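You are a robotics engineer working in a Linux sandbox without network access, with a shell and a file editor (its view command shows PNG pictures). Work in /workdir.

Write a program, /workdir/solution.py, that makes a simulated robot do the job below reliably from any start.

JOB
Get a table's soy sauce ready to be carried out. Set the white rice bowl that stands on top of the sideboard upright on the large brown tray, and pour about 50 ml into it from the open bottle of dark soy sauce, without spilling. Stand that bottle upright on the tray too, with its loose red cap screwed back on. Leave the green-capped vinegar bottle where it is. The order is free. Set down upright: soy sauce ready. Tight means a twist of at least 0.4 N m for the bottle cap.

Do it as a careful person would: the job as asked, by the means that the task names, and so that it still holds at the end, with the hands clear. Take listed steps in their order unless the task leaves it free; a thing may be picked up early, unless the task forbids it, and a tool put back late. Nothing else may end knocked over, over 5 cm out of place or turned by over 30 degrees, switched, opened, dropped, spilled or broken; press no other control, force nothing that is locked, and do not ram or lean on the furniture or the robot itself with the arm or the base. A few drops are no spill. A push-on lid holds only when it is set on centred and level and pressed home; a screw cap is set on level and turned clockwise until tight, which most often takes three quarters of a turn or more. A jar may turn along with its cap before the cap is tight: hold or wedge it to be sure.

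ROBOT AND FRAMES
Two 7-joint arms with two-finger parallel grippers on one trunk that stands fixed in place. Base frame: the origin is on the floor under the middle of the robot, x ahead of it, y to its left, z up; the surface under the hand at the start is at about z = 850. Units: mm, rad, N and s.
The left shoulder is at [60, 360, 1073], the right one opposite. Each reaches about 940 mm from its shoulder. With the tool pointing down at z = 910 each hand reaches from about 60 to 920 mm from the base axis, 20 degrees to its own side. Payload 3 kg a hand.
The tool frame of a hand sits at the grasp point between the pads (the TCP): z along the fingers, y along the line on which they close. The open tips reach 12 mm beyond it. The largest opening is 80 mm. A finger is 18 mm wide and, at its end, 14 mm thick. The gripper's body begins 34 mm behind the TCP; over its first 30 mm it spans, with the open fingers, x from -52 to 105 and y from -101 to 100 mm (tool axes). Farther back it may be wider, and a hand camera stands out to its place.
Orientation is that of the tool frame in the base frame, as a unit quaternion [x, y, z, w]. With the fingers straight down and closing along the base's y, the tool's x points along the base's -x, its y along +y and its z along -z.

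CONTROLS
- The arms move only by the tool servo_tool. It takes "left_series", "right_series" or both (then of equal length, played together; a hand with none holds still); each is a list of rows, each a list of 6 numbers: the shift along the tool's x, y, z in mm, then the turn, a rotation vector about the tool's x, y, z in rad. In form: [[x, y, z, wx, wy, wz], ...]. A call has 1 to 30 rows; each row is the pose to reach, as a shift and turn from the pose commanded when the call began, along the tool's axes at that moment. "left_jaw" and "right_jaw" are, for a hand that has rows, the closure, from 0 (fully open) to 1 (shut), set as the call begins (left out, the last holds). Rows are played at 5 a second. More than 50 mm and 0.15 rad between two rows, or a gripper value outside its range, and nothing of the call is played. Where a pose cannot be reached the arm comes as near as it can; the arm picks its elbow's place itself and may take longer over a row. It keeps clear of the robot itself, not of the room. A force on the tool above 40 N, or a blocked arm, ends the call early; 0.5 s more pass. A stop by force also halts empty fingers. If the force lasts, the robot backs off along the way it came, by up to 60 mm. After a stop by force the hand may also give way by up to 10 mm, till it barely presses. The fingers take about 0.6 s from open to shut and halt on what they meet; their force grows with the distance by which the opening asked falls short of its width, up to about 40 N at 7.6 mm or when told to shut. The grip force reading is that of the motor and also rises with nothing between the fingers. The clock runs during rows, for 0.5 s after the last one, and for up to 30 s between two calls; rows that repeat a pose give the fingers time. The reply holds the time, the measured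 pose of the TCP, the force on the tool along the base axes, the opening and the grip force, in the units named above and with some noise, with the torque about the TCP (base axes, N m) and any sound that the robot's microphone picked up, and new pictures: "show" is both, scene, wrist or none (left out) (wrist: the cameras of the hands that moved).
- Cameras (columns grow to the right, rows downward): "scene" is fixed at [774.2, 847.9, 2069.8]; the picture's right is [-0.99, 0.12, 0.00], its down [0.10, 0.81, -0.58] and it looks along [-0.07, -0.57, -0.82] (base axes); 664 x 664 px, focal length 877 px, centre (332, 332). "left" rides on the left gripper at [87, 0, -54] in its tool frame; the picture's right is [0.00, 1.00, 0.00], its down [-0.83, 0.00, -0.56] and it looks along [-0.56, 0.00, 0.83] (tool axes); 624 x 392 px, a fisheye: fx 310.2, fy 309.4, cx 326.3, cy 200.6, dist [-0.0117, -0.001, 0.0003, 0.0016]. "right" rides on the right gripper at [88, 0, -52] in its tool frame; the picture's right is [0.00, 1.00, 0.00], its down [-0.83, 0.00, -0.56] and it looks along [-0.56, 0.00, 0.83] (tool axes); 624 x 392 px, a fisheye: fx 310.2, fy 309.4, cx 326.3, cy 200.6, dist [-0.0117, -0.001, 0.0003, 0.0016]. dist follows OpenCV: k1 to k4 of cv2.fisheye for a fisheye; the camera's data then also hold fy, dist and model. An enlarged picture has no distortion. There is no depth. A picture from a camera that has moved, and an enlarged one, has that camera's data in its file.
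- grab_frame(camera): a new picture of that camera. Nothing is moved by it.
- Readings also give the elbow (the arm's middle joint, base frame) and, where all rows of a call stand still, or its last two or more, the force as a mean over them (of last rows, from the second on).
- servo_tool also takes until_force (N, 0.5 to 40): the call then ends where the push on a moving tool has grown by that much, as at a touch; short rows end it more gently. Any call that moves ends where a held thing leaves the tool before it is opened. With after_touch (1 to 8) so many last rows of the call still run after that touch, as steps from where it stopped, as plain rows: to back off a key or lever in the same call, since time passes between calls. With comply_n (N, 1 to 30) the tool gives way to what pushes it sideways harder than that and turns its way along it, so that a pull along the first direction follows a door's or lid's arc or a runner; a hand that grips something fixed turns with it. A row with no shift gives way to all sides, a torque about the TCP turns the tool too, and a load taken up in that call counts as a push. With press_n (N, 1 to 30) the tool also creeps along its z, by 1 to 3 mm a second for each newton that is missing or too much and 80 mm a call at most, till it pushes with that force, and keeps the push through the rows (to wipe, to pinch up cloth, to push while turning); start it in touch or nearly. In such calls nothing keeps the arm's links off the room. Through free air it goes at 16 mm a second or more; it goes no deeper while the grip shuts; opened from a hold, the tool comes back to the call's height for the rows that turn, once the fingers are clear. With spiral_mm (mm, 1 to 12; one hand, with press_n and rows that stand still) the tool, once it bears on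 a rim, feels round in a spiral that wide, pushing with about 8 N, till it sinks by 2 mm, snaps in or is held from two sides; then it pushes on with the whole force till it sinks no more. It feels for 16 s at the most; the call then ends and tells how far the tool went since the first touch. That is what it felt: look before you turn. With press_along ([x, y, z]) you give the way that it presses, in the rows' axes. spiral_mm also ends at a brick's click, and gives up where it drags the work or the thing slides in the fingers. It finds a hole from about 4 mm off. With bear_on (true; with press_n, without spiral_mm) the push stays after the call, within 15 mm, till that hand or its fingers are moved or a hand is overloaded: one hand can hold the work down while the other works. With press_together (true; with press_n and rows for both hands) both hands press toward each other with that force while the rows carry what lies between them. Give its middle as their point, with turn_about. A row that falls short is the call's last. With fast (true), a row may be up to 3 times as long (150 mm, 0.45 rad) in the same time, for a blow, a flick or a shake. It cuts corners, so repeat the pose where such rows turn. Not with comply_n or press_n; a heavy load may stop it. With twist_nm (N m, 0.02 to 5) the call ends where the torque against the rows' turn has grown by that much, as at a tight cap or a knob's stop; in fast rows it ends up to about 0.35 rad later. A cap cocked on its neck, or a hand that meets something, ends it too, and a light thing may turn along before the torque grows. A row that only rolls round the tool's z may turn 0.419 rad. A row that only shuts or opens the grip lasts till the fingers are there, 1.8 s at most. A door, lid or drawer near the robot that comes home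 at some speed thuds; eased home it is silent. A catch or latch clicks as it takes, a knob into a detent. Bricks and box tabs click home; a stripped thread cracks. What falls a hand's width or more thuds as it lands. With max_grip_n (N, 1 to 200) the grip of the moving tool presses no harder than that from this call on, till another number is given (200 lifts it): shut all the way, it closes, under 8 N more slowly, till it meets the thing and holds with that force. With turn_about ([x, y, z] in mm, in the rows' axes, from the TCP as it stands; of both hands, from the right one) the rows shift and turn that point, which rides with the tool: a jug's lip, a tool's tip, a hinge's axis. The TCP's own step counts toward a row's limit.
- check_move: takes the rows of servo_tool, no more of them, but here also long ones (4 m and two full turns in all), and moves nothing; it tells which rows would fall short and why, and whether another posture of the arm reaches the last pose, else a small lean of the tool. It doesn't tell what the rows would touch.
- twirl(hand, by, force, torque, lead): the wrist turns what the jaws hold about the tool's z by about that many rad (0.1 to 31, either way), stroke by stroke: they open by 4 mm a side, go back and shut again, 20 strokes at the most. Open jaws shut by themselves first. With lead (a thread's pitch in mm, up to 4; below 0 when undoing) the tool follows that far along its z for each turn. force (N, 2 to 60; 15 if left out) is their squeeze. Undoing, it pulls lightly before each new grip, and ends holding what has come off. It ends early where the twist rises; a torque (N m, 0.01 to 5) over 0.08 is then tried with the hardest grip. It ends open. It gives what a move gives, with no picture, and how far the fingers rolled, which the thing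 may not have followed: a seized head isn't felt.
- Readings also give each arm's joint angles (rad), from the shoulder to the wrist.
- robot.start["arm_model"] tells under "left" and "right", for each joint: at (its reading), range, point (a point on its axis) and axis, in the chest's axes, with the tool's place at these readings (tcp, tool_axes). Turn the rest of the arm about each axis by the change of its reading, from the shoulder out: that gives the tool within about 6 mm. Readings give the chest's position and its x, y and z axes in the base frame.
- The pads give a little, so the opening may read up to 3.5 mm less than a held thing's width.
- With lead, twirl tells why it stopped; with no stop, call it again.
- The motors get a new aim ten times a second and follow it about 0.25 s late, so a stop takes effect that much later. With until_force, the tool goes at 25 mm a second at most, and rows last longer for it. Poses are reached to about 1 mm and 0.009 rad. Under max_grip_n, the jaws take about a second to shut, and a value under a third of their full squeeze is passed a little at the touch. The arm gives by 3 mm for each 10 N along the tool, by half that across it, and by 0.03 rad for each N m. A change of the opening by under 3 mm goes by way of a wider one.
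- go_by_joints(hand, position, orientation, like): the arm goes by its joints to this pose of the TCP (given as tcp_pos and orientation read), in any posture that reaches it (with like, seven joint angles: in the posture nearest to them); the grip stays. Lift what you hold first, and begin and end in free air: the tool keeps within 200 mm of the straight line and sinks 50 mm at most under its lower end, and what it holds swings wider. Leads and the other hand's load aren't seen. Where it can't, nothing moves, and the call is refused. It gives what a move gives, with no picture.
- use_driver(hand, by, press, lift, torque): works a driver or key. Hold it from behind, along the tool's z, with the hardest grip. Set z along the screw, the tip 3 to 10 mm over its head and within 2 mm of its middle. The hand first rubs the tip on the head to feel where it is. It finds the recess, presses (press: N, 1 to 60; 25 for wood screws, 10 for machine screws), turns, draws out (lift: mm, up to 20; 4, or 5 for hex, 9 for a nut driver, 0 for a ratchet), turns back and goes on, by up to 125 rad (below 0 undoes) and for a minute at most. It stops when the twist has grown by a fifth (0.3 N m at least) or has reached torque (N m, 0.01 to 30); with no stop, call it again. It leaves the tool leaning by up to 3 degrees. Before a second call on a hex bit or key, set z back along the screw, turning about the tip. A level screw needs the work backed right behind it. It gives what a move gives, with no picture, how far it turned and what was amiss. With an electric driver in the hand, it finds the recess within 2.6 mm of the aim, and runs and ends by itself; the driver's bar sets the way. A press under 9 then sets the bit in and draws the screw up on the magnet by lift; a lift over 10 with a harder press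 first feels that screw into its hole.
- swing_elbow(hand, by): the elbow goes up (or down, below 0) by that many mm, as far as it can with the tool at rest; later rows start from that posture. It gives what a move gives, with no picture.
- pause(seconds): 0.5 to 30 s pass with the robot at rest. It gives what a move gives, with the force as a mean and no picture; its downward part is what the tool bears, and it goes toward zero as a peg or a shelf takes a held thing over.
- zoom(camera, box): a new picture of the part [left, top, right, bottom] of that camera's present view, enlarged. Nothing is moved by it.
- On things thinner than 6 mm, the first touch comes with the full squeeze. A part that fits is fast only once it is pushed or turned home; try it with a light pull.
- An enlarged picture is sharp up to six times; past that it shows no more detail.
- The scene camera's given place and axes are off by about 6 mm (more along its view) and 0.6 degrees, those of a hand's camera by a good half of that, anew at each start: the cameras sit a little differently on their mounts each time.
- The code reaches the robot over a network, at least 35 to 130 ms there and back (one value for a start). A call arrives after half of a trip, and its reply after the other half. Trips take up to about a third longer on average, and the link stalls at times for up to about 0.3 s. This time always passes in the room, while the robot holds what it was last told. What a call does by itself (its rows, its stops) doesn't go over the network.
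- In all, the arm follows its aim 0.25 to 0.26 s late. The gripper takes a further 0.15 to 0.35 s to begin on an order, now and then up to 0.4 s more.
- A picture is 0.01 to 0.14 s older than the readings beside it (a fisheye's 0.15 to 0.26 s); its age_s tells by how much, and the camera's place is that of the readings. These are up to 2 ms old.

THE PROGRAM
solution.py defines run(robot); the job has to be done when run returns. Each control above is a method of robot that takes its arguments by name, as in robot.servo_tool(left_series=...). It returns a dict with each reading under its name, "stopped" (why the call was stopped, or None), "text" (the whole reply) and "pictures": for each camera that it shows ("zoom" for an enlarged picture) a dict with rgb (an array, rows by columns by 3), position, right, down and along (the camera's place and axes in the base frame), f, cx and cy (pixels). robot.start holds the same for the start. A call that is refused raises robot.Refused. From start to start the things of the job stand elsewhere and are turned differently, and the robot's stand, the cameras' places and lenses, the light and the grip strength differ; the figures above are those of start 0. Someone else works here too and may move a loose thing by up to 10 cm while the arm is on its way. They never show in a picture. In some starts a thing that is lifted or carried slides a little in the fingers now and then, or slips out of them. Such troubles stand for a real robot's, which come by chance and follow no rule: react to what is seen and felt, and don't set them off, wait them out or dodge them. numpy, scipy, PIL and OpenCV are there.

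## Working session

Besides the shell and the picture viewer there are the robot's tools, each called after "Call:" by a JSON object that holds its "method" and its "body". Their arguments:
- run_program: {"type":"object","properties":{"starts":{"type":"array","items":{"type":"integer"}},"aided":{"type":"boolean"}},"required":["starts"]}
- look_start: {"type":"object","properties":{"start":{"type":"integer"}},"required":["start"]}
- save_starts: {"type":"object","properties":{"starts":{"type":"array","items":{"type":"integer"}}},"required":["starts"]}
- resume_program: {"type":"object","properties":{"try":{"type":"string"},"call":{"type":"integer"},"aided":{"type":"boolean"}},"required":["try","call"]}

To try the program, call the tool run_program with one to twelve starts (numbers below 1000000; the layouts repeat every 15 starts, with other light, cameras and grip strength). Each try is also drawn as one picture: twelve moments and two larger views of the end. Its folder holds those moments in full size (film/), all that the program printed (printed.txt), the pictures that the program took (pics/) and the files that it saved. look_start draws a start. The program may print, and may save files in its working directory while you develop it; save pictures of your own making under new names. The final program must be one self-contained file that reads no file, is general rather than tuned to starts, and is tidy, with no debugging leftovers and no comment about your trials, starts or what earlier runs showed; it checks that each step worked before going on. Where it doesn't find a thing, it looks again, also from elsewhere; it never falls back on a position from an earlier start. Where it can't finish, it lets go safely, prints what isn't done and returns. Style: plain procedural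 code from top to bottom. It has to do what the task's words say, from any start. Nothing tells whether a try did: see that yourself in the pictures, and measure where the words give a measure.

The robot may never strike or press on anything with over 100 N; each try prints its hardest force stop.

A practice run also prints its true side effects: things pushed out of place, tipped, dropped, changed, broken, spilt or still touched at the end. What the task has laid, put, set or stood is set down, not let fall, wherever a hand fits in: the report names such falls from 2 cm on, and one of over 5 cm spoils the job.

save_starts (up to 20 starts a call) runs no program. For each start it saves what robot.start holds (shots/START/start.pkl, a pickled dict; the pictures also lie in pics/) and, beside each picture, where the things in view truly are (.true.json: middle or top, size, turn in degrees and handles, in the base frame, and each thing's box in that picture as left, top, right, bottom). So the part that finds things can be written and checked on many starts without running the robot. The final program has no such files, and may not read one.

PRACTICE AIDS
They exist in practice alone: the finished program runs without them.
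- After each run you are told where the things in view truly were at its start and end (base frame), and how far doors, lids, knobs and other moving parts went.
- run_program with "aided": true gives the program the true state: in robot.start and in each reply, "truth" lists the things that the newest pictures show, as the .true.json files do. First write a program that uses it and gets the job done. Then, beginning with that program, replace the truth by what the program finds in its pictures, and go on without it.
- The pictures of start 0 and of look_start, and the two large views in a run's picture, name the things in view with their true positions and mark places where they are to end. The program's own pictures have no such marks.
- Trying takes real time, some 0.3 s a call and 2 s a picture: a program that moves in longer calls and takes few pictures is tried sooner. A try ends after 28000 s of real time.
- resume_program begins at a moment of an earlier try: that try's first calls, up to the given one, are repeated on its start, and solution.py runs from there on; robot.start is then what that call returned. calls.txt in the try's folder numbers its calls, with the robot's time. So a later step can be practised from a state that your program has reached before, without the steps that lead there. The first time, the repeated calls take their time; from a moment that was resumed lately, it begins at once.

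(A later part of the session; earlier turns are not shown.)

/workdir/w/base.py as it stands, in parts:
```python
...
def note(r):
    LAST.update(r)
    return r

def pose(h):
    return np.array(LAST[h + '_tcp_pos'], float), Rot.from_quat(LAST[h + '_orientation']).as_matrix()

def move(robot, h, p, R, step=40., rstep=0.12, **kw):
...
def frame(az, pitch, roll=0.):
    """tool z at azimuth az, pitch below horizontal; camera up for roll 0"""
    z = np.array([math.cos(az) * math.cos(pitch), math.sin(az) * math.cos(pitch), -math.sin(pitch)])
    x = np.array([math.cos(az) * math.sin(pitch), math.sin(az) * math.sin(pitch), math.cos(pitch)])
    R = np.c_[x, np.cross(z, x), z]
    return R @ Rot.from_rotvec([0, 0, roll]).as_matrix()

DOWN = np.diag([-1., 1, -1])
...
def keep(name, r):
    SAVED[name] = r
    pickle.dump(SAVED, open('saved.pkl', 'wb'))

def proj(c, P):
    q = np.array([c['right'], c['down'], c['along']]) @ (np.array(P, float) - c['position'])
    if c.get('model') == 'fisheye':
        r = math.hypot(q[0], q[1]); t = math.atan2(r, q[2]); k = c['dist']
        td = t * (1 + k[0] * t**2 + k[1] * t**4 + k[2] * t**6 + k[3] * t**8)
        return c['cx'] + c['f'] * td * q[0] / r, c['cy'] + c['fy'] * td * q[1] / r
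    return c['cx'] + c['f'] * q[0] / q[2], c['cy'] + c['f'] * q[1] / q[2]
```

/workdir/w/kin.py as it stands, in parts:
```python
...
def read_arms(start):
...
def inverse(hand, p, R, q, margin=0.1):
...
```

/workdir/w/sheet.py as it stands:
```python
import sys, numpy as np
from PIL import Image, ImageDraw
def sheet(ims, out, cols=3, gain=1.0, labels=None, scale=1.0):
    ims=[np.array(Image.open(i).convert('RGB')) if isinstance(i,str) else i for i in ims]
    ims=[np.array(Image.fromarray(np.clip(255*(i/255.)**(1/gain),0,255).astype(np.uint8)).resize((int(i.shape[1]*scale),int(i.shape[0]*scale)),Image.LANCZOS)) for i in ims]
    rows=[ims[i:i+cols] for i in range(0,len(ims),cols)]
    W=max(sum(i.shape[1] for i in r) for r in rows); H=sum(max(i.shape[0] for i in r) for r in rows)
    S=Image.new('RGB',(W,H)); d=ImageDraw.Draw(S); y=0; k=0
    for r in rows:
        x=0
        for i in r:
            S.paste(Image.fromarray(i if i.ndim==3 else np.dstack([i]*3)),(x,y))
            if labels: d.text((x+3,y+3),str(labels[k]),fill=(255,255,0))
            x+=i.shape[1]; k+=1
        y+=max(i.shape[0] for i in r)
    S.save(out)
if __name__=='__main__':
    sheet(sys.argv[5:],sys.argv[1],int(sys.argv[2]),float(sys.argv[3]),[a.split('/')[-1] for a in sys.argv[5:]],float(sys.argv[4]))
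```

View /workdir/w/v.png

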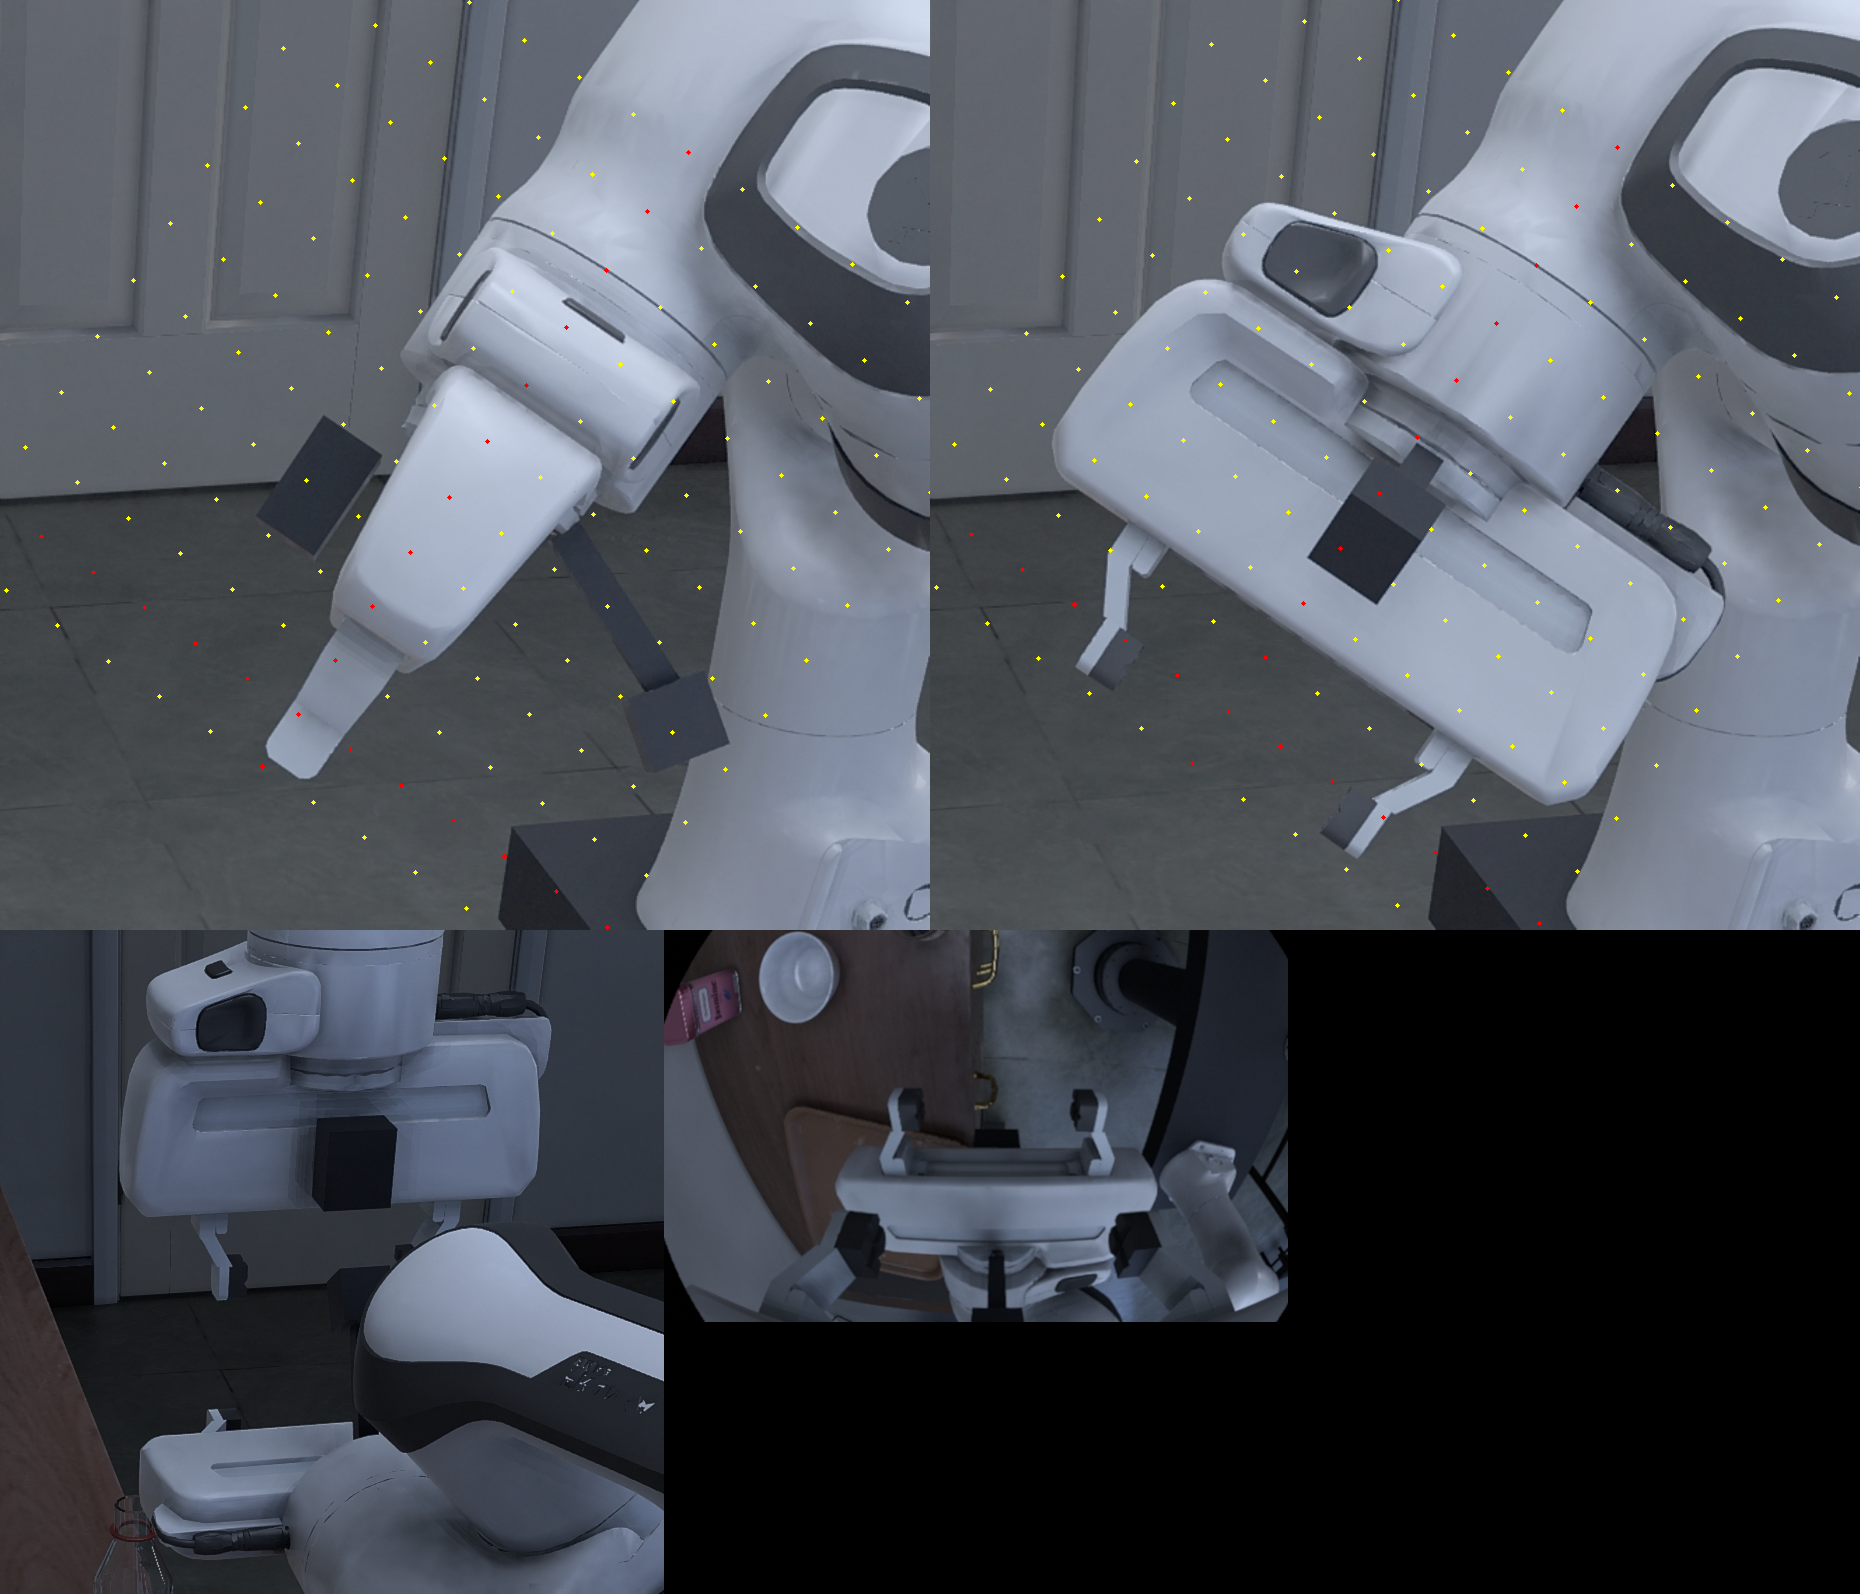

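```bash
cd /workdir; cat >> w/base.py <<'EOF'

def quat(R): return [float(v) for v in Rot.from_matrix(R).as_quat()]
def zoom_at(robot, cam, c, P, half):
    u, v = proj(c, P); H, W = c['rgb'].shape[:2]
    return robot.zoom(camera=cam, box=[int(max(0,u - half)), int(max(0,v - half)), int(min(W,u + half)), int(min(H,v + half))])
def rz(a): return Rot.from_euler('z', a).as_matrix()
def truth(r, name):
    return [t for t in r['truth'] if t['name'] == name]
EOF
cat > w/e3.py <<'EOF'
def run(robot):
    note(robot.start); read_arms(robot.start)
    bowl = np.array([545., -153, 880]); bot = np.array([552., 20, 916])
    def look(name, h, P, az, dist, elev, half):
        # camera below the hand, optical axis through P
        R = frame(az, elev + math.radians(34.2), math.pi)
        a = R @ np.array([-0.562, 0, 0.827])
        p = P - dist * a - R @ np.array([87, 0, -53.5])
        print(name, p)
        r = move(robot, h, p, R, show='wrist', until_force=10); keep(name + '0', r)
        print(r['stopped'], r[h + '_tcp_pos'], r[h + '_joint angles'])
        keep(name, zoom_at(robot, h, r['pictures'][h], P, half))
    look('bowltop', 'right', bowl, 0.4, 260, math.radians(56), 80)
    look('bowlmid', 'right', bowl, 0.4, 230, math.radians(25), 90)
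    look('bowl', 'right', bowl, 0.4, 210, math.radians(3), 95)
    move(robot, 'right', [450, -250, 1100], frame(0.4, 1.2, math.pi))
    move(robot, 'right', [550, -350, 1200], DOWN)
    look('bottop', 'left', bot, -0.6, 300, math.radians(56), 80)
    look('botmid', 'left', bot, -0.6, 250, math.radians(25), 100)
    look('bot', 'left', bot, -0.6, 220, math.radians(3), 110)
    r = robot.grab_frame(camera='left')
    keep('neck', zoom_at(robot, 'left', r['pictures']['left'], [552, 20, 965], 52))
EOF
cat w/base.py w/kin.py w/e3.py > solution.py
```

```text
(no output)
```

Call:
{"method": "run_program", "body": {"starts": [2], "aided": true}}

```text
start 2: the program ran to its end; ended at 42 s after 16 calls; force stops 0; side effects: none; picture: runs/004_start2/film.png
truly, at the start (base frame, mm): rice bowl middle [545.0, -153.0, 879.0], turned -95.0 degrees; tray top [712.0, 381.0, 854.0], turned 79.0 degrees; soy sauce bottle middle [552.0, 20.0, 916.0], turned -44.0 degrees; cooking pot lid middle [771.0, -470.0, 1065.0], turned -90.0 degrees; bottle cap middle [858.0, -230.0, 978.0], turned 90.0 degrees; electric cooking pot heat dial middle [641.0, -470.0, 902.0], turned to 210.0 degrees (shut 210.0, open 0.0); electric cooking pot middle [771.0, -470.0, 945.0], turned -90.0 degrees; vinegar bottle middle [858.0, -230.0, 916.0], turned 90.0 degrees; bottle cap middle [778.0, -110.0, 858.0], turned 90.0 degrees; lid middle [878.0, -80.0, 957.0], turned -95.0 degrees; electric cooking pot plug middle [988.0, -310.0, 1020.0], turned -90.0 degrees; tea tin middle [878.0, -80.0, 906.0], turned -95.0 degrees; canteen tray middle [712.0, 381.0, 861.0], turned 79.0 degrees; electric cooking pot cord middle [934.0, -356.0, 883.0]
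truly, at the end (base frame, mm): rice bowl middle [545.0, -153.0, 879.0], turned -95.0 degrees; tray top [712.0, 381.0, 854.0], turned 79.0 degrees; soy sauce bottle middle [552.0, 20.0, 916.0], turned -44.0 degrees; cooking pot lid middle [771.0, -470.0, 1065.0], turned -90.0 degrees; electric cooking pot heat dial middle [641.0, -470.0, 902.0], turned to 210.0 degrees (shut 210.0, open 0.0); electric cooking pot middle [771.0, -470.0, 945.0], turned -90.0 degrees; bottle cap middle [858.0, -230.0, 978.0], turned 90.0 degrees; bottle cap middle [778.0, -110.0, 858.0], turned 90.0 degrees; canteen tray middle [712.0, 381.0, 861.0], turned 79.0 degrees; top left sideboard drawer middle [675.0, -77.0, 667.0], slid to 0.0 (shut 0.0, open 388.0); vinegar bottle middle [858.0, -230.0, 916.0], turned 90.0 degrees
truly, parts that move: electric cooking pot heat dial turns from 210 (shut) to 0 (open) degrees: 210 at the start, 210 to 210 on the way, 210 at the end; top left sideboard drawer slides from 0 (shut) to 388 (open) mm: 0 at the start, 0 to 0 on the way, 0 at the end
bowltop [ 491.0665092  -175.80271417 1041.72538328]
None [491.1, -175.9, 1041.3] [0.225, -0.201, 0.175, 2.372, 0.038, 0.974, -0.026]
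bowlmid [ 447.09027197 -194.39556906  975.78947604]
None [447.3, -193.7, 976.3] [0.374, -0.332, 0.087, 2.943, 0.213, -0.012, -0.147]
bowl [ 439.56277252 -197.57814478  927.94631758]
None [440.1, -198.7, 928.0] [-0.726, -0.796, 1.47, 2.834, 2.627, 0.557, -1.895]
bottop [ 485.21365873   65.69099435 1110.88365159]
None [484.3, 65.8, 1111.1] [0.278, -0.127, 0.316, 2.103, 0.042, 1.161, -0.026]
botmid [ 449.30767923   90.25559657 1020.24131093]
None [449.2, 89.9, 1021.0] [0.407, -0.305, 0.25, 2.747, 0.281, 0.164, -0.202]
bot [449.27970802  90.27473271 964.46985412]
None [449.8, 90.4, 964.1] [-0.67, -0.923, 1.513, 2.686, 2.405, 0.602, -1.625]
```

```bash
cd /workdir; python3 -c "
import pickle,numpy as np,cv2,sys
sys.path.insert(0,'w'); from sheet import sheet
exec(open('w/base.py').read())
S=pickle.load(open('runs/004_start2/saved.pkl','rb'))
sheet([S[k]['pictures']['zoom']['rgb'] for k in ('bowltop','bowlmid','bowl','botmid','bot','neck')],'w/v.png',3,1.4)
for k in ('bowl','bot','neck'):
    c=S[k]['pictures']['zoom']; print({a:b for a,b in c.items() if a!='rgb'})
"
```

```text
{'position': array([ 351.6, -234.9,  891.9]), 'right': array([-0.3877,  0.9218, -0.0055]), 'down': array([0.047 , 0.0257, 0.9986]), 'along': array([ 0.9206,  0.3869, -0.0533]), 'f': 948.8, 'cx': 309.5, 'cy': 317.4, 'age_s': 0.175}
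{'position': array([371. , 142.9, 927.3]), 'right': array([5.624e-01, 8.269e-01, 8.000e-04]), 'down': array([ 0.0415, -0.0291,  0.9987]), 'along': array([ 0.8258, -0.5616, -0.0507]), 'f': 799.5, 'cx': 312.7, 'cy': 313.8, 'age_s': 0.165}
{'position': array([371. , 142.8, 927.3]), 'right': array([5.626e-01, 8.267e-01, 8.000e-04]), 'down': array([ 0.0418, -0.0294,  0.9986]), 'along': array([ 0.8256, -0.5619, -0.0511]), 'f': 1724.3, 'cx': 313.8, 'cy': -91.8, 'age_s': 0.166}
```

View /workdir/w/v.png

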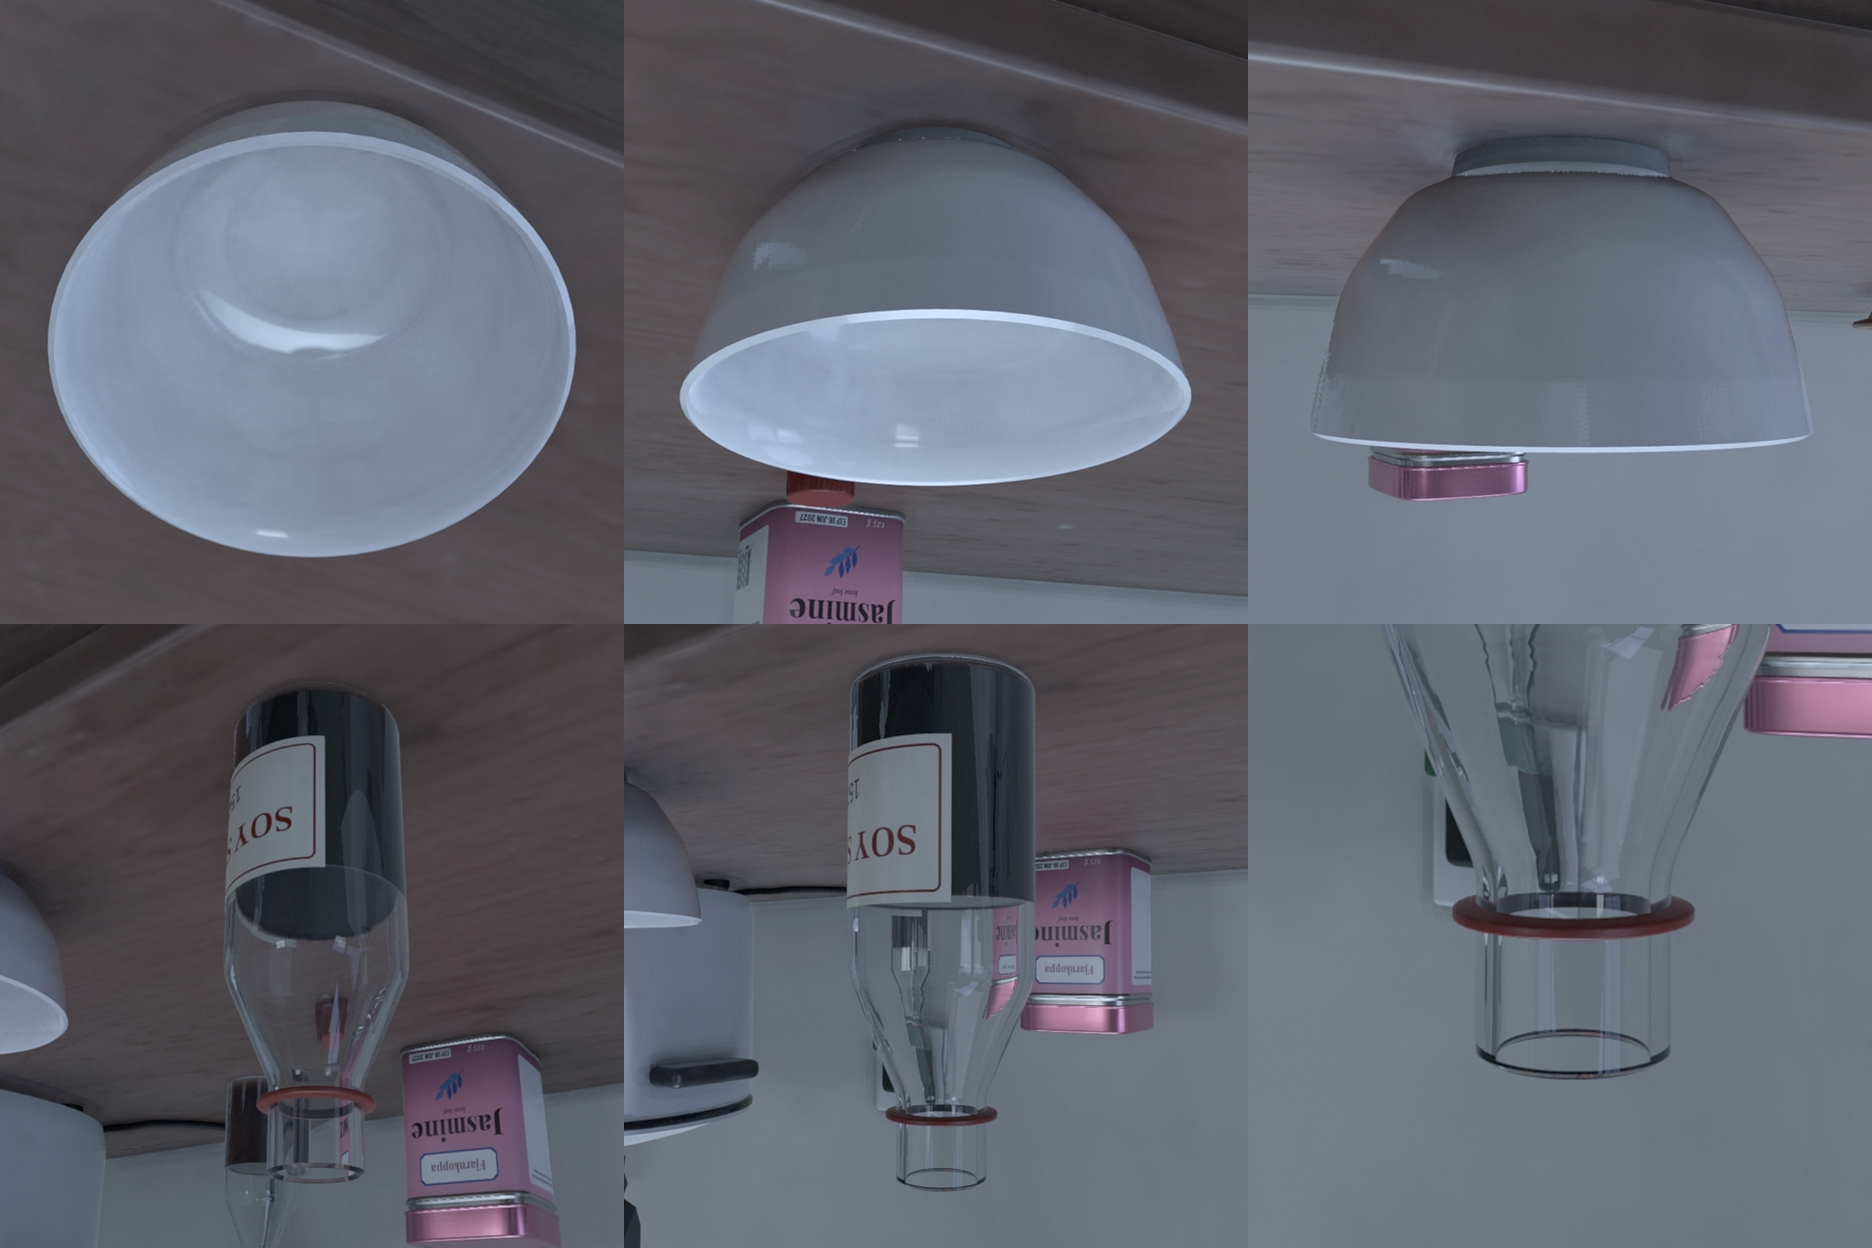

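```bash
cd /workdir; cat > w/mot.py <<'EOF'

UP = np.array([0., 0, 1])
def play(robot, h, poses, **kw):
    """poses: list of (p, R) in the base frame"""
    p0, R0 = pose(h)
    rows = [[float(v) for v in np.r_[R0.T @ (p - p0), Rot.from_matrix(R0.T @ R).as_rotvec()]] for p, R in poses]
    return note(robot.servo_tool(**{h + '_series': rows}, **kw))

def glide(robot, h, p, R=None, step=40., rstep=0.12, **kw):
    p0, R0 = pose(h); p = np.array(p, float)
    R = R0 if R is None else R
    w = Rot.from_matrix(R0.T @ R).as_rotvec()
    n = int(max(1, math.ceil(1.57 * max(np.linalg.norm(p - p0) / step, np.linalg.norm(w) / rstep))))
    if n > 30:
        glide(robot, h, (p0 + p) / 2, R0 @ Rot.from_rotvec(w / 2).as_matrix(), step, rstep)
        return glide(robot, h, p, R, step, rstep, **kw)
    s = (1 - np.cos(np.arange(1, n + 1) / n * math.pi)) / 2
    return play(robot, h, [(p0 + (p - p0) * k, R0 @ Rot.from_rotvec(w * k).as_matrix()) for k in s], **kw)

def jaw(robot, h, width, **kw):
    return note(robot.servo_tool(**{h + '_series': [[0.] * 6], h + '_jaw': float(np.clip(1 - width / 80, 0, 1))}, **kw))

def creep(robot, h, d, force, step=1., **kw):
    p0, R0 = pose(h); d = np.array(d, float)
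    n = int(math.ceil(np.linalg.norm(d) / step))
    return play(robot, h, [(p0 + d * (i + 1) / n, R0) for i in range(n)], until_force=force, **kw)

def brief(tag, r, h):
    print(tag, 't', r['t'], r['stopped'], r[h + '_tcp_pos'], 'F', r[h + '_contact_force'], r.get(h + '_mean force'), 'M', r[h + '_moment'], 'w', r[h + '_width'], r[h + '_grasp_force'], 'q', r[h + '_joint angles'],
          [l for l in r['text'].split('\n') if not l.startswith(('left', 'right', 'chest', 't:'))])
EOF
cat > w/e4.py <<'EOF'
def show(r, *names):
    for t in r.get('truth', []):
        if t['name'] in names: print('   ', t)
def run(robot):
    note(robot.start); read_arms(robot.start)
    rad = math.radians
    bowl = np.array([545., -153, 850]); bot = np.array([552., 20, 850]); spot = np.array([690., 420, 854])
    glide(robot, 'right', [500, -450, 1220], DOWN)
    R = Rot.from_euler('x', -rad(11)).as_matrix() @ DOWN
    off = np.array([0, 50.2, 49])
    brief('above', glide(robot, 'left', bowl + off + 150 * UP, R, left_jaw=0.5), 'left')
    brief('down', glide(robot, 'left', bowl + off, R, until_force=5), 'left')
    brief('shut', jaw(robot, 'left', 0, show='wrist'), 'left')
    brief('up', glide(robot, 'left', bowl + off + 170 * UP, R), 'left')
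    r = note(robot.pause(seconds=3)); brief('weigh', r, 'left')
    r = glide(robot, 'left', spot + off + 170 * UP, R, show='wrist'); brief('over', r, 'left'); show(r, 'rice bowl')
    brief('low', glide(robot, 'left', spot + off + 6 * UP, R), 'left')
    brief('touch', creep(robot, 'left', -12 * UP, 3), 'left')
    brief('open', jaw(robot, 'left', 40), 'left')
    r = glide(robot, 'left', spot + off + 200 * UP, R, show='wrist'); show(r, 'rice bowl')
    R = frame(rad(-60), rad(12))
    back = R[:, 2] * [1, 1, 0]; back /= np.linalg.norm(back)
    g = bot + 66 * UP - 2 * back
    q = inverse('left', g - 70 * back + 130 * UP, R, [0.3, 0.4, 0.2, 2.2, 1.4, 1.2, 0.5]); print(q)
    jaw(robot, 'left', 80)
    r = note(robot.go_by_joints(hand='left', position=list(g - 70 * back + 130 * UP), orientation=quat(R), like=list(q))); brief('pre', r, 'left')
    brief('pre2', glide(robot, 'left', g - 70 * back, R, show='wrist'), 'left')
    brief('in', glide(robot, 'left', g, R, until_force=4, show='wrist'), 'left')
    brief('shut', jaw(robot, 'left', 0, show='wrist'), 'left')
    r = glide(robot, 'left', g + 100 * UP, R, step=25, show='wrist'); brief('up', r, 'left'); show(r, 'soy sauce bottle')
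    r = note(robot.pause(seconds=20)); brief('weigh', r, 'left')
    az = rad(-90)
    fw = np.array([math.cos(az), math.sin(az), 0])
    def pour_pose(phi):
        R = frame(az, rad(12) + phi)
        axis = UP * math.cos(phi) + fw * math.sin(phi); side = fw * math.cos(phi) - UP * math.sin(phi)
        H = np.interp(math.degrees(phi), [0, 45, 60, 75, 90], [150, 70, 44, 30, 22])
        lip = spot + (59 + H) * UP - 8 * fw
        return lip - 12 * side - 67 * axis - 2 * side, R
    brief('carry', glide(robot, 'left', *pour_pose(0), step=25, rstep=0.08), 'left')
    # right camera
    Rr = frame(rad(75), rad(50 + 34.2), math.pi)
    pr = spot + 25 * UP - 380 * (Rr @ np.array([-0.562, 0, 0.827])) - Rr @ np.array([87, 0, -53.5])
    print(pr)
    glide(robot, 'right', [550, -100, 1200], DOWN)
    r = glide(robot, 'right', pr, Rr, show='both'); brief('watch', r, 'right'); cam = r['pictures']['right']
    r = play(robot, 'left', [pour_pose(rad(a)) for a in np.linspace(2, 56, 28)], show='wrist'); brief('tilt', r, 'left')
    for a in range(58, 80, 2):
        r = play(robot, 'left', [pour_pose(rad(a - 1))] + [pour_pose(rad(a))] * 3, show='wrist' if a > 64 else 'none')
        r = note(robot.pause(seconds=4)); print(a, r['t'], r['left_mean force'], [l for l in r['text'].split('\n') if not l.startswith(('left', 'right', 'chest', 't:'))])
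        if a > 64:
            z = zoom_at(robot, 'right', cam, spot + 50 * UP, 60); keep('z%d' % a, z); show(z, 'rice bowl', 'soy sauce bottle')
EOF
cat w/base.py w/kin.py w/mot.py w/e4.py > solution.py
```

```text
(no output)
```

Call:
{"method": "run_program", "body": {"starts": [2], "aided": true}}

```text
start 2: the program ran to its end; ended at 156 s after 51 calls; force stops 0; side effects: soy bottle tipped; soy bottle is still touched; picture: runs/005_start2/film.png
truly, at the start (base frame, mm): rice bowl middle [545.0, -153.0, 879.0], turned -95.0 degrees; tray top [712.0, 381.0, 854.0], turned 79.0 degrees; soy sauce bottle middle [552.0, 20.0, 916.0], turned -44.0 degrees; cooking pot lid middle [771.0, -470.0, 1065.0], turned -90.0 degrees; bottle cap middle [858.0, -230.0, 978.0], turned 90.0 degrees; electric cooking pot heat dial middle [641.0, -470.0, 902.0], turned to 210.0 degrees (shut 210.0, open 0.0); electric cooking pot middle [771.0, -470.0, 945.0], turned -90.0 degrees; vinegar bottle middle [858.0, -230.0, 916.0], turned 90.0 degrees; bottle cap middle [778.0, -110.0, 858.0], turned 90.0 degrees; lid middle [878.0, -80.0, 957.0], turned -95.0 degrees; electric cooking pot plug middle [988.0, -310.0, 1020.0], turned -90.0 degrees; tea tin middle [878.0, -80.0, 906.0], turned -95.0 degrees; canteen tray middle [712.0, 381.0, 861.0], turned 79.0 degrees; electric cooking pot cord middle [934.0, -356.0, 883.0]
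truly, at the end (base frame, mm): rice bowl middle [561.0, -206.0, 879.0], turned -95.0 degrees; tray top [712.0, 381.0, 854.0], turned 79.0 degrees; soy sauce bottle middle [690.0, 494.0, 939.0], turned -37.0 degrees; canteen tray middle [712.0, 381.0, 861.0], turned 79.0 degrees; lid middle [878.0, -80.0, 957.0], turned -95.0 degrees; bottle cap middle [778.0, -110.0, 858.0], turned 90.0 degrees; tea tin middle [878.0, -80.0, 906.0], turned -95.0 degrees
truly, parts that move: electric cooking pot heat dial turns from 210 (shut) to 0 (open) degrees: 210 at the start, 210 to 210 on the way, 210 at the end; top left sideboard drawer slides from 0 (shut) to 388 (open) mm: 0 at the start, 0 to 0 on the way, 0 at the end
48.1 31.3 q [0.024, 0.527, -0.377, 1.709, 0.609, 1.15, 0.941] []
58 94.3 [-0.14, 0.16, -2.37] []
60 100.4 [-0.03, -0.08, -2.31] []
62 106.4 [0.02, 0.09, -2.32] []
64 112.5 [-0.02, -0.04, -2.34] []
66 118.5 [-0.04, 0.17, -2.29] []
    {'name': 'rice bowl', 'centre': [561.0, -206.0, 879.0], 'size': [107.0, 107.0, 59.0], 'yaw': -95.0, 'tilt': 0, 'foot_top_z': [850.0, 909.0]}
    {'name': 'soy sauce bottle', 'centre': [689.0, 492.0, 935.0], 'size': [50.0, 50.0, 133.0], 'yaw': -55.0, 'tilt': 66, 'foot_top_z': [880.0, 991.0]}
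68 124.8 [-0.07, 0.1, -2.38] []
    {'name': 'rice bowl', 'centre': [561.0, -206.0, 879.0], 'size': [107.0, 107.0, 59.0], 'yaw': -95.0, 'tilt': 0, 'foot_top_z': [850.0, 909.0]}
    {'name': 'soy sauce bottle', 'centre': [690.0, 493.0, 936.0], 'size': [50.0, 50.0, 133.0], 'yaw': -54.0, 'tilt': 68, 'foot_top_z': [882.0, 990.0]}
70 130.9 [0.03, -0.05, -2.36] []
    {'name': 'rice bowl', 'centre': [561.0, -206.0, 879.0], 'size': [107.0, 107.0, 59.0], 'yaw': -95.0, 'tilt': 0, 'foot_top_z': [850.0, 909.0]}
    {'name': 'soy sauce bottle', 'centre': [690.0, 494.0, 936.0], 'size': [50.0, 50.0, 133.0], 'yaw': -50.0, 'tilt': 70, 'foot_top_z': [885.0, 988.0]}
72 137.1 [-0.07, 0.11, -2.22] []
    {'name': 'rice bowl', 'centre': [561.0, -206.0, 879.0], 'size': [107.0, 107.0, 59.0], 'yaw': -95.0, 'tilt': 0, 'foot_top_z': [850.0, 909.0]}
    {'name': 'soy sauce bottle', 'centre': [690.0, 494.0, 936.0], 'size': [50.0, 50.0, 133.0], 'yaw': -49.0, 'tilt': 72, 'foot_top_z': [887.0, 986.0]}
74 143.3 [-0.09, -0.02, -2.37] []
    {'name': 'rice bowl', 'centre': [561.0, -206.0, 879.0], 'size': [107.0, 107.0, 59.0], 'yaw': -95.0, 'tilt': 0, 'foot_top_z': [850.0, 909.0]}
    {'name': 'soy sauce bottle', 'centre': [690.0, 494.0, 936.0], 'size': [50.0, 50.0, 133.0], 'yaw': -45.0, 'tilt': 74, 'foot_top_z': [888.0, 984.0]}
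76 149.5 [-0.04, -0.05, -2.26] []
    {'name': 'rice bowl', 'centre': [561.0, -206.0, 879.0], 'size': [107.0, 107.0, 59.0], 'yaw': -95.0, 'tilt': 0, 'foot_top_z': [850.0, 909.0]}
    {'name': 'soy sauce bottle', 'centre': [689.0, 494.0, 938.0], 'size': [50.0, 50.0, 133.0], 'yaw': -41.0, 'tilt': 76, 'foot_top_z': [892.0, 984.0]}
78 155.7 [0.05, 0.05, -2.28] []
    {'name': 'rice bowl', 'centre': [561.0, -206.0, 879.0], 'size': [107.0, 107.0, 59.0], 'yaw': -95.0, 'tilt': 0, 'foot_top_z': [850.0, 909.0]}
    {'name': 'soy sauce bottle', 'centre': [690.0, 494.0, 939.0], 'size': [50.0, 50.0, 133.0], 'yaw': -37.0, 'tilt': 78, 'foot_top_z': [895.0, 983.0]}
```

```bash
cd /workdir; head -24 runs/005_start2/printed.txt | cut -c1-260; ls runs/005_start2/pics/*.png; cd runs/005_start2/pics;  python3 /workdir/w/sheet.py /workdir/w/v.png 3 1.4 0.9 $(ls *_left.png | sed -n 2,9p) $(ls *_zoom.png | tail -1)
```

```text
above t 6.7 None [545.5, -103.3, 1048.6] F [0.2, -0.5, -0.7] None M [-0.03, 0.0, 0.0] w 39.9 0.0 q [0.38, 0.349, 0.398, 1.728, 0.005, 0.963, 0.745] []
down t 13.4 None [545.0, -102.7, 899.6] F [0.9, -0.5, 0.8] None M [-0.01, -0.04, 0.01] w 39.9 0.1 q [0.415, 0.545, 0.351, 1.847, -0.047, 0.653, 0.745] []
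shut t 14.6 None [545.2, -102.6, 899.7] F [-0.4, -0.1, 0.7] [0.01, -0.31, -0.09] M [0.03, -0.01, -0.03] w 0.0 24.7 q [0.417, 0.543, 0.349, 1.85, -0.051, 0.646, 0.747] []
up t 16.6 None [544.5, -103.2, 1068.8] F [-0.7, 0.0, 1.0] None M [0.0, 0.0, 0.01] w 0.0 24.2 q [0.386, 0.323, 0.391, 1.71, 0.024, 0.993, 0.738] []
weigh t 20.2 None [544.5, -103.3, 1068.4] F [0.1, 0.2, -0.2] [-0.08, 0.04, -0.02] M [-0.03, 0.03, 0.01] w 0.0 24.2 q [0.386, 0.323, 0.391, 1.712, 0.024, 0.993, 0.738] []
over t 25.7 None [692.8, 470.5, 1075.1] F [-0.6, 0.6, -0.4] None M [0.01, 0.01, -0.01] w 0.0 24.1 q [-0.223, 0.312, -0.002, 1.635, 0.197, 1.244, -0.293] []
    {'name': 'rice bowl', 'centre': [561.0, -206.0, 879.0], 'size': [107.0, 107.0, 59.0], 'yaw': -95.0, 'tilt': 0, 'foot_top_z': [850.0, 909.0]}
low t 27.7 None [689.8, 470.2, 908.5] F [0.3, 1.2, -0.2] None M [-0.02, -0.03, 0.02] w 0.0 24.3 q [-0.222, 0.485, 0.01, 1.82, 0.236, 0.894, -0.368] []
touch t 30.8 None [689.6, 470.3, 896.5] F [0.6, 0.2, -0.3] None M [-0.03, 0.01, 0.01] w 0.0 24.0 q [-0.223, 0.504, 0.012, 1.824, 0.239, 0.871, -0.374] []
open t 32.0 None [689.6, 470.3, 896.6] F [-0.3, 1.1, 0.1] [0.04, 0.0, -0.26] M [-0.01, -0.01, -0.01] w 40.1 0.1 q [-0.222, 0.504, 0.012, 1.824, 0.239, 0.871, -0.374] []
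    {'name': 'rice bowl', 'centre': [561.0, -206.0, 879.0], 'size': [107.0, 107.0, 59.0], 'yaw': -95.0, 'tilt': 0, 'foot_top_z': [850.0, 909.0]}
[ 0.19293941 -0.14702144  0.21190615  2.57201523  2.236752    0.85668896
  0.57680163]
pre t 39.2 None [516.0, 82.3, 1046.1] F [-0.1, -0.5, -0.1] None M [0.0, -0.02, -0.01] w 80.2 0.2 q [0.197, -0.148, 0.209, 2.573, 2.244, 0.855, 0.574] []
pre2 t 41.1 None [516.4, 82.4, 915.9] F [-0.9, -0.3, -0.5] None M [0.01, 0.02, -0.01] w 80.2 0.1 q [0.171, 0.209, 0.185, 2.545, 2.344, 1.049, 0.251] []
in t 44.5 None [549.7, 22.0, 914.6] F [0.1, 0.1, 0.0] None M [-0.02, -0.05, 0.01] w 80.2 0.1 q [0.239, 0.326, 0.229, 2.358, 2.428, 0.946, 0.244] []
shut t 46.4 None [549.9, 22.0, 914.8] F [-0.1, 0.2, 0.1] [0.18, 0.1, 0.22] M [-0.02, 0.03, -0.01] w 48.1 30.9 q [0.237, 0.326, 0.23, 2.356, 2.426, 0.944, 0.248] []
up t 48.4 None [551.7, 21.1, 1016.6] F [0.1, -0.4, -2.3] None M [0.02, 0.03, 0.0] w 48.1 31.0 q [0.239, 0.084, 0.26, 2.374, 2.353, 0.798, 0.461] []
    {'name': 'soy sauce bottle', 'centre': [553.0, 19.0, 1018.0], 'size': [50.0, 50.0, 133.0], 'yaw': -45.0, 'tilt': 0, 'foot_top_z': [951.0, 1085.0]}
weigh t 69.0 None [551.8, 21.1, 1016.9] F [-0.3, -0.3, -2.5] [0.02, 0.04, -2.36] M [0.04, -0.03, -0.01] w 48.1 30.8 q [0.239, 0.082, 0.26, 2.374, 2.351, 0.798, 0.463] []
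carry t 75.3 None [687.9, 442.8, 997.4] F [0.3, 0.0, -1.8] None M [0.02, 0.01, 0.02] w 48.1 30.5 q [-0.347, 0.7, -0.14, 1.513, 1.194, 1.831, 0.812] []
[ 650.59129531  272.92471184 1125.63540866]
watch t 82.0 None [620.8, 163.9, 1147.9] F [0.4, -0.8, 0.4] None M [0.0, 0.02, 0.01] w 80.0 0.1 q [0.635, 0.935, 0.37, 0.471, -0.274, 1.686, -0.122] []
tilt t 88.3 None [688.9, 491.5, 937.6] F [0.7, -0.3, -2.7] None M [-0.04, -0.01, 0.01] w 48.1 31.3 q [0.024, 0.527, -0.377, 1.709, 0.609, 1.15, 0.941] []
runs/005_start2/pics/000_left.png
runs/005_start2/pics/000_right.png
runs/005_start2/pics/000_scene.png
runs/005_start2/pics/006_left.png
runs/005_start2/pics/010_left.png
runs/005_start2/pics/016_left.png
runs/005_start2/pics/020_left.png
runs/005_start2/pics/021_left.png
runs/005_start2/pics/023_left.png
runs/005_start2/pics/024_left.png
runs/005_start2/pics/030_right.png
runs/005_start2/pics/030_scene.png
runs/005_start2/pics/031_left.png
runs/005_start2/pics/045_left.png
runs/005_start2/pics/048_zoom.png
runs/005_start2/pics/049_left.png
runs/005_start2/pics/051_zoom.png
runs/005_start2/pics/053_left.png
runs/005_start2/pics/055_zoom.png
runs/005_start2/pics/056_left.png
runs/005_start2/pics/059_zoom.png
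runs/005_start2/pics/060_left.png
runs/005_start2/pics/063_zoom.png
runs/005_start2/pics/064_left.png
runs/005_start2/pics/066_zoom.png
runs/005_start2/pics/067_left.png
runs/005_start2/pics/070_zoom.png
```

View /workdir/w/v.png

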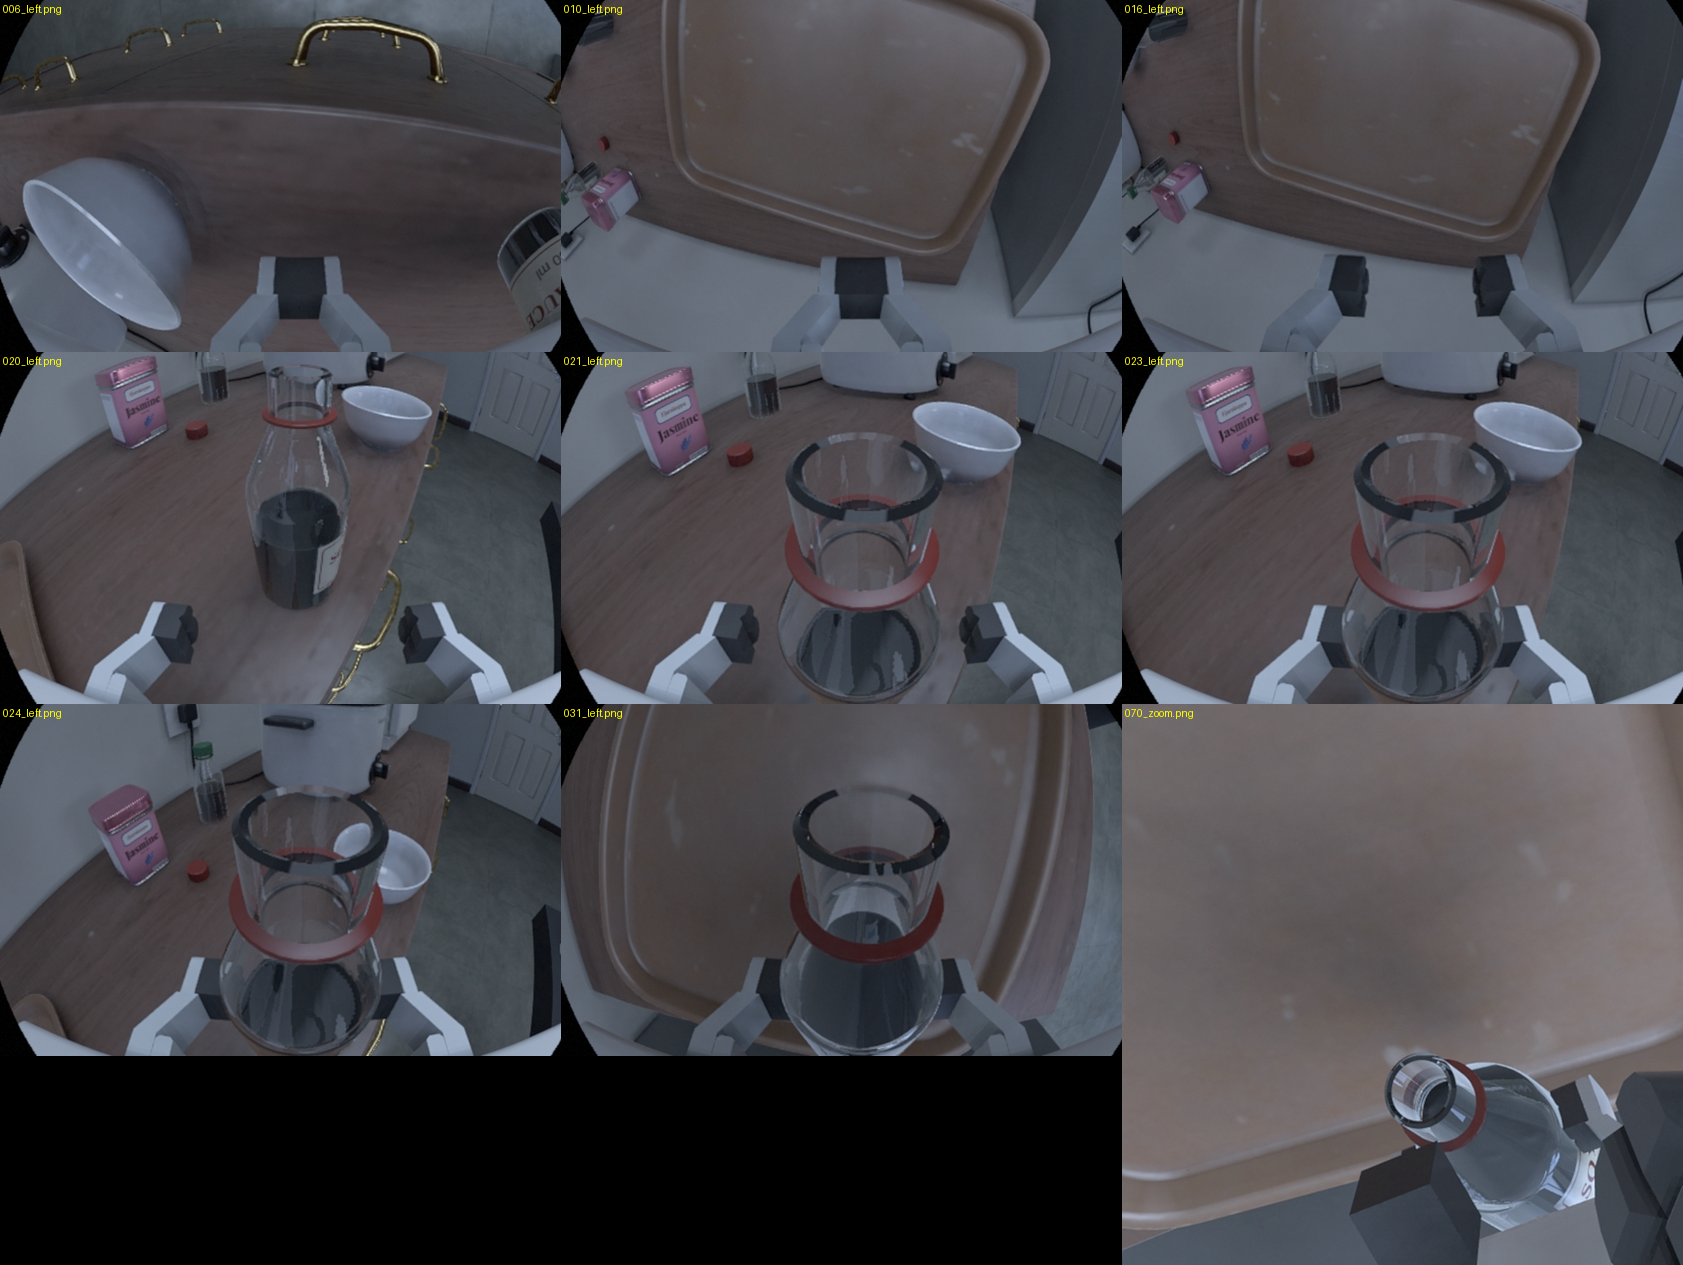

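```bash
cd /workdir; python3 - <<'EOF'
s=open('w/e4.py').read()
s=s.replace("""    brief('above', glide(robot, 'left', bowl + off + 150 * UP, R, left_jaw=0.5), 'left')
""","""    for k in range(3):
        r = glide(robot, 'left', bowl + off + 150 * UP, R, left_jaw=0.5, show='wrist'); show(r, 'rice bowl')
        r = glide(robot, 'left', bowl + off + 40 * UP, R, show='wrist'); show(r, 'rice bowl')
        b = np.r_[truth(r, 'rice bowl')[0]['centre'][:2], 850]
        if np.linalg.norm(b - bowl) < 3: break
        bowl = b
""")
s=s.replace("""    Rr = frame(rad(75), rad(50 + 34.2), math.pi)
    pr = spot + 25 * UP - 380""","""    Rr = frame(rad(75), rad(45), -math.pi/2)
    pr = spot + 25 * UP - 420""")
s=s.replace("""    glide(robot, 'right', [550, -100, 1200], DOWN)
    r = glide(robot, 'right', pr, Rr, show='both')""","""    Rr = frame(rad(70), rad(30), 0); pr = np.array([570., 130, 1120])
    q = inverse('right', pr, Rr, [0.6, 0.4, 0.2, 1.5, 1.0, 0.5, 2.0-math.pi]); print(q)
    r = note(robot.go_by_joints(hand='right', position=list(pr), orientation=quat(Rr)))
    r = glide(robot, 'right', pr, Rr, show='both')""")
s=s.replace("np.linspace(2, 56, 28)","np.linspace(2, 74, 28)").replace("range(58, 80, 2)","range(76, 92, 2)").replace("seconds=4","seconds=6")
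open('w/e4.py','w').write(s)
EOF
cat w/base.py w/kin.py w/mot.py w/e4.py > solution.py
```

```text
(no output)
```

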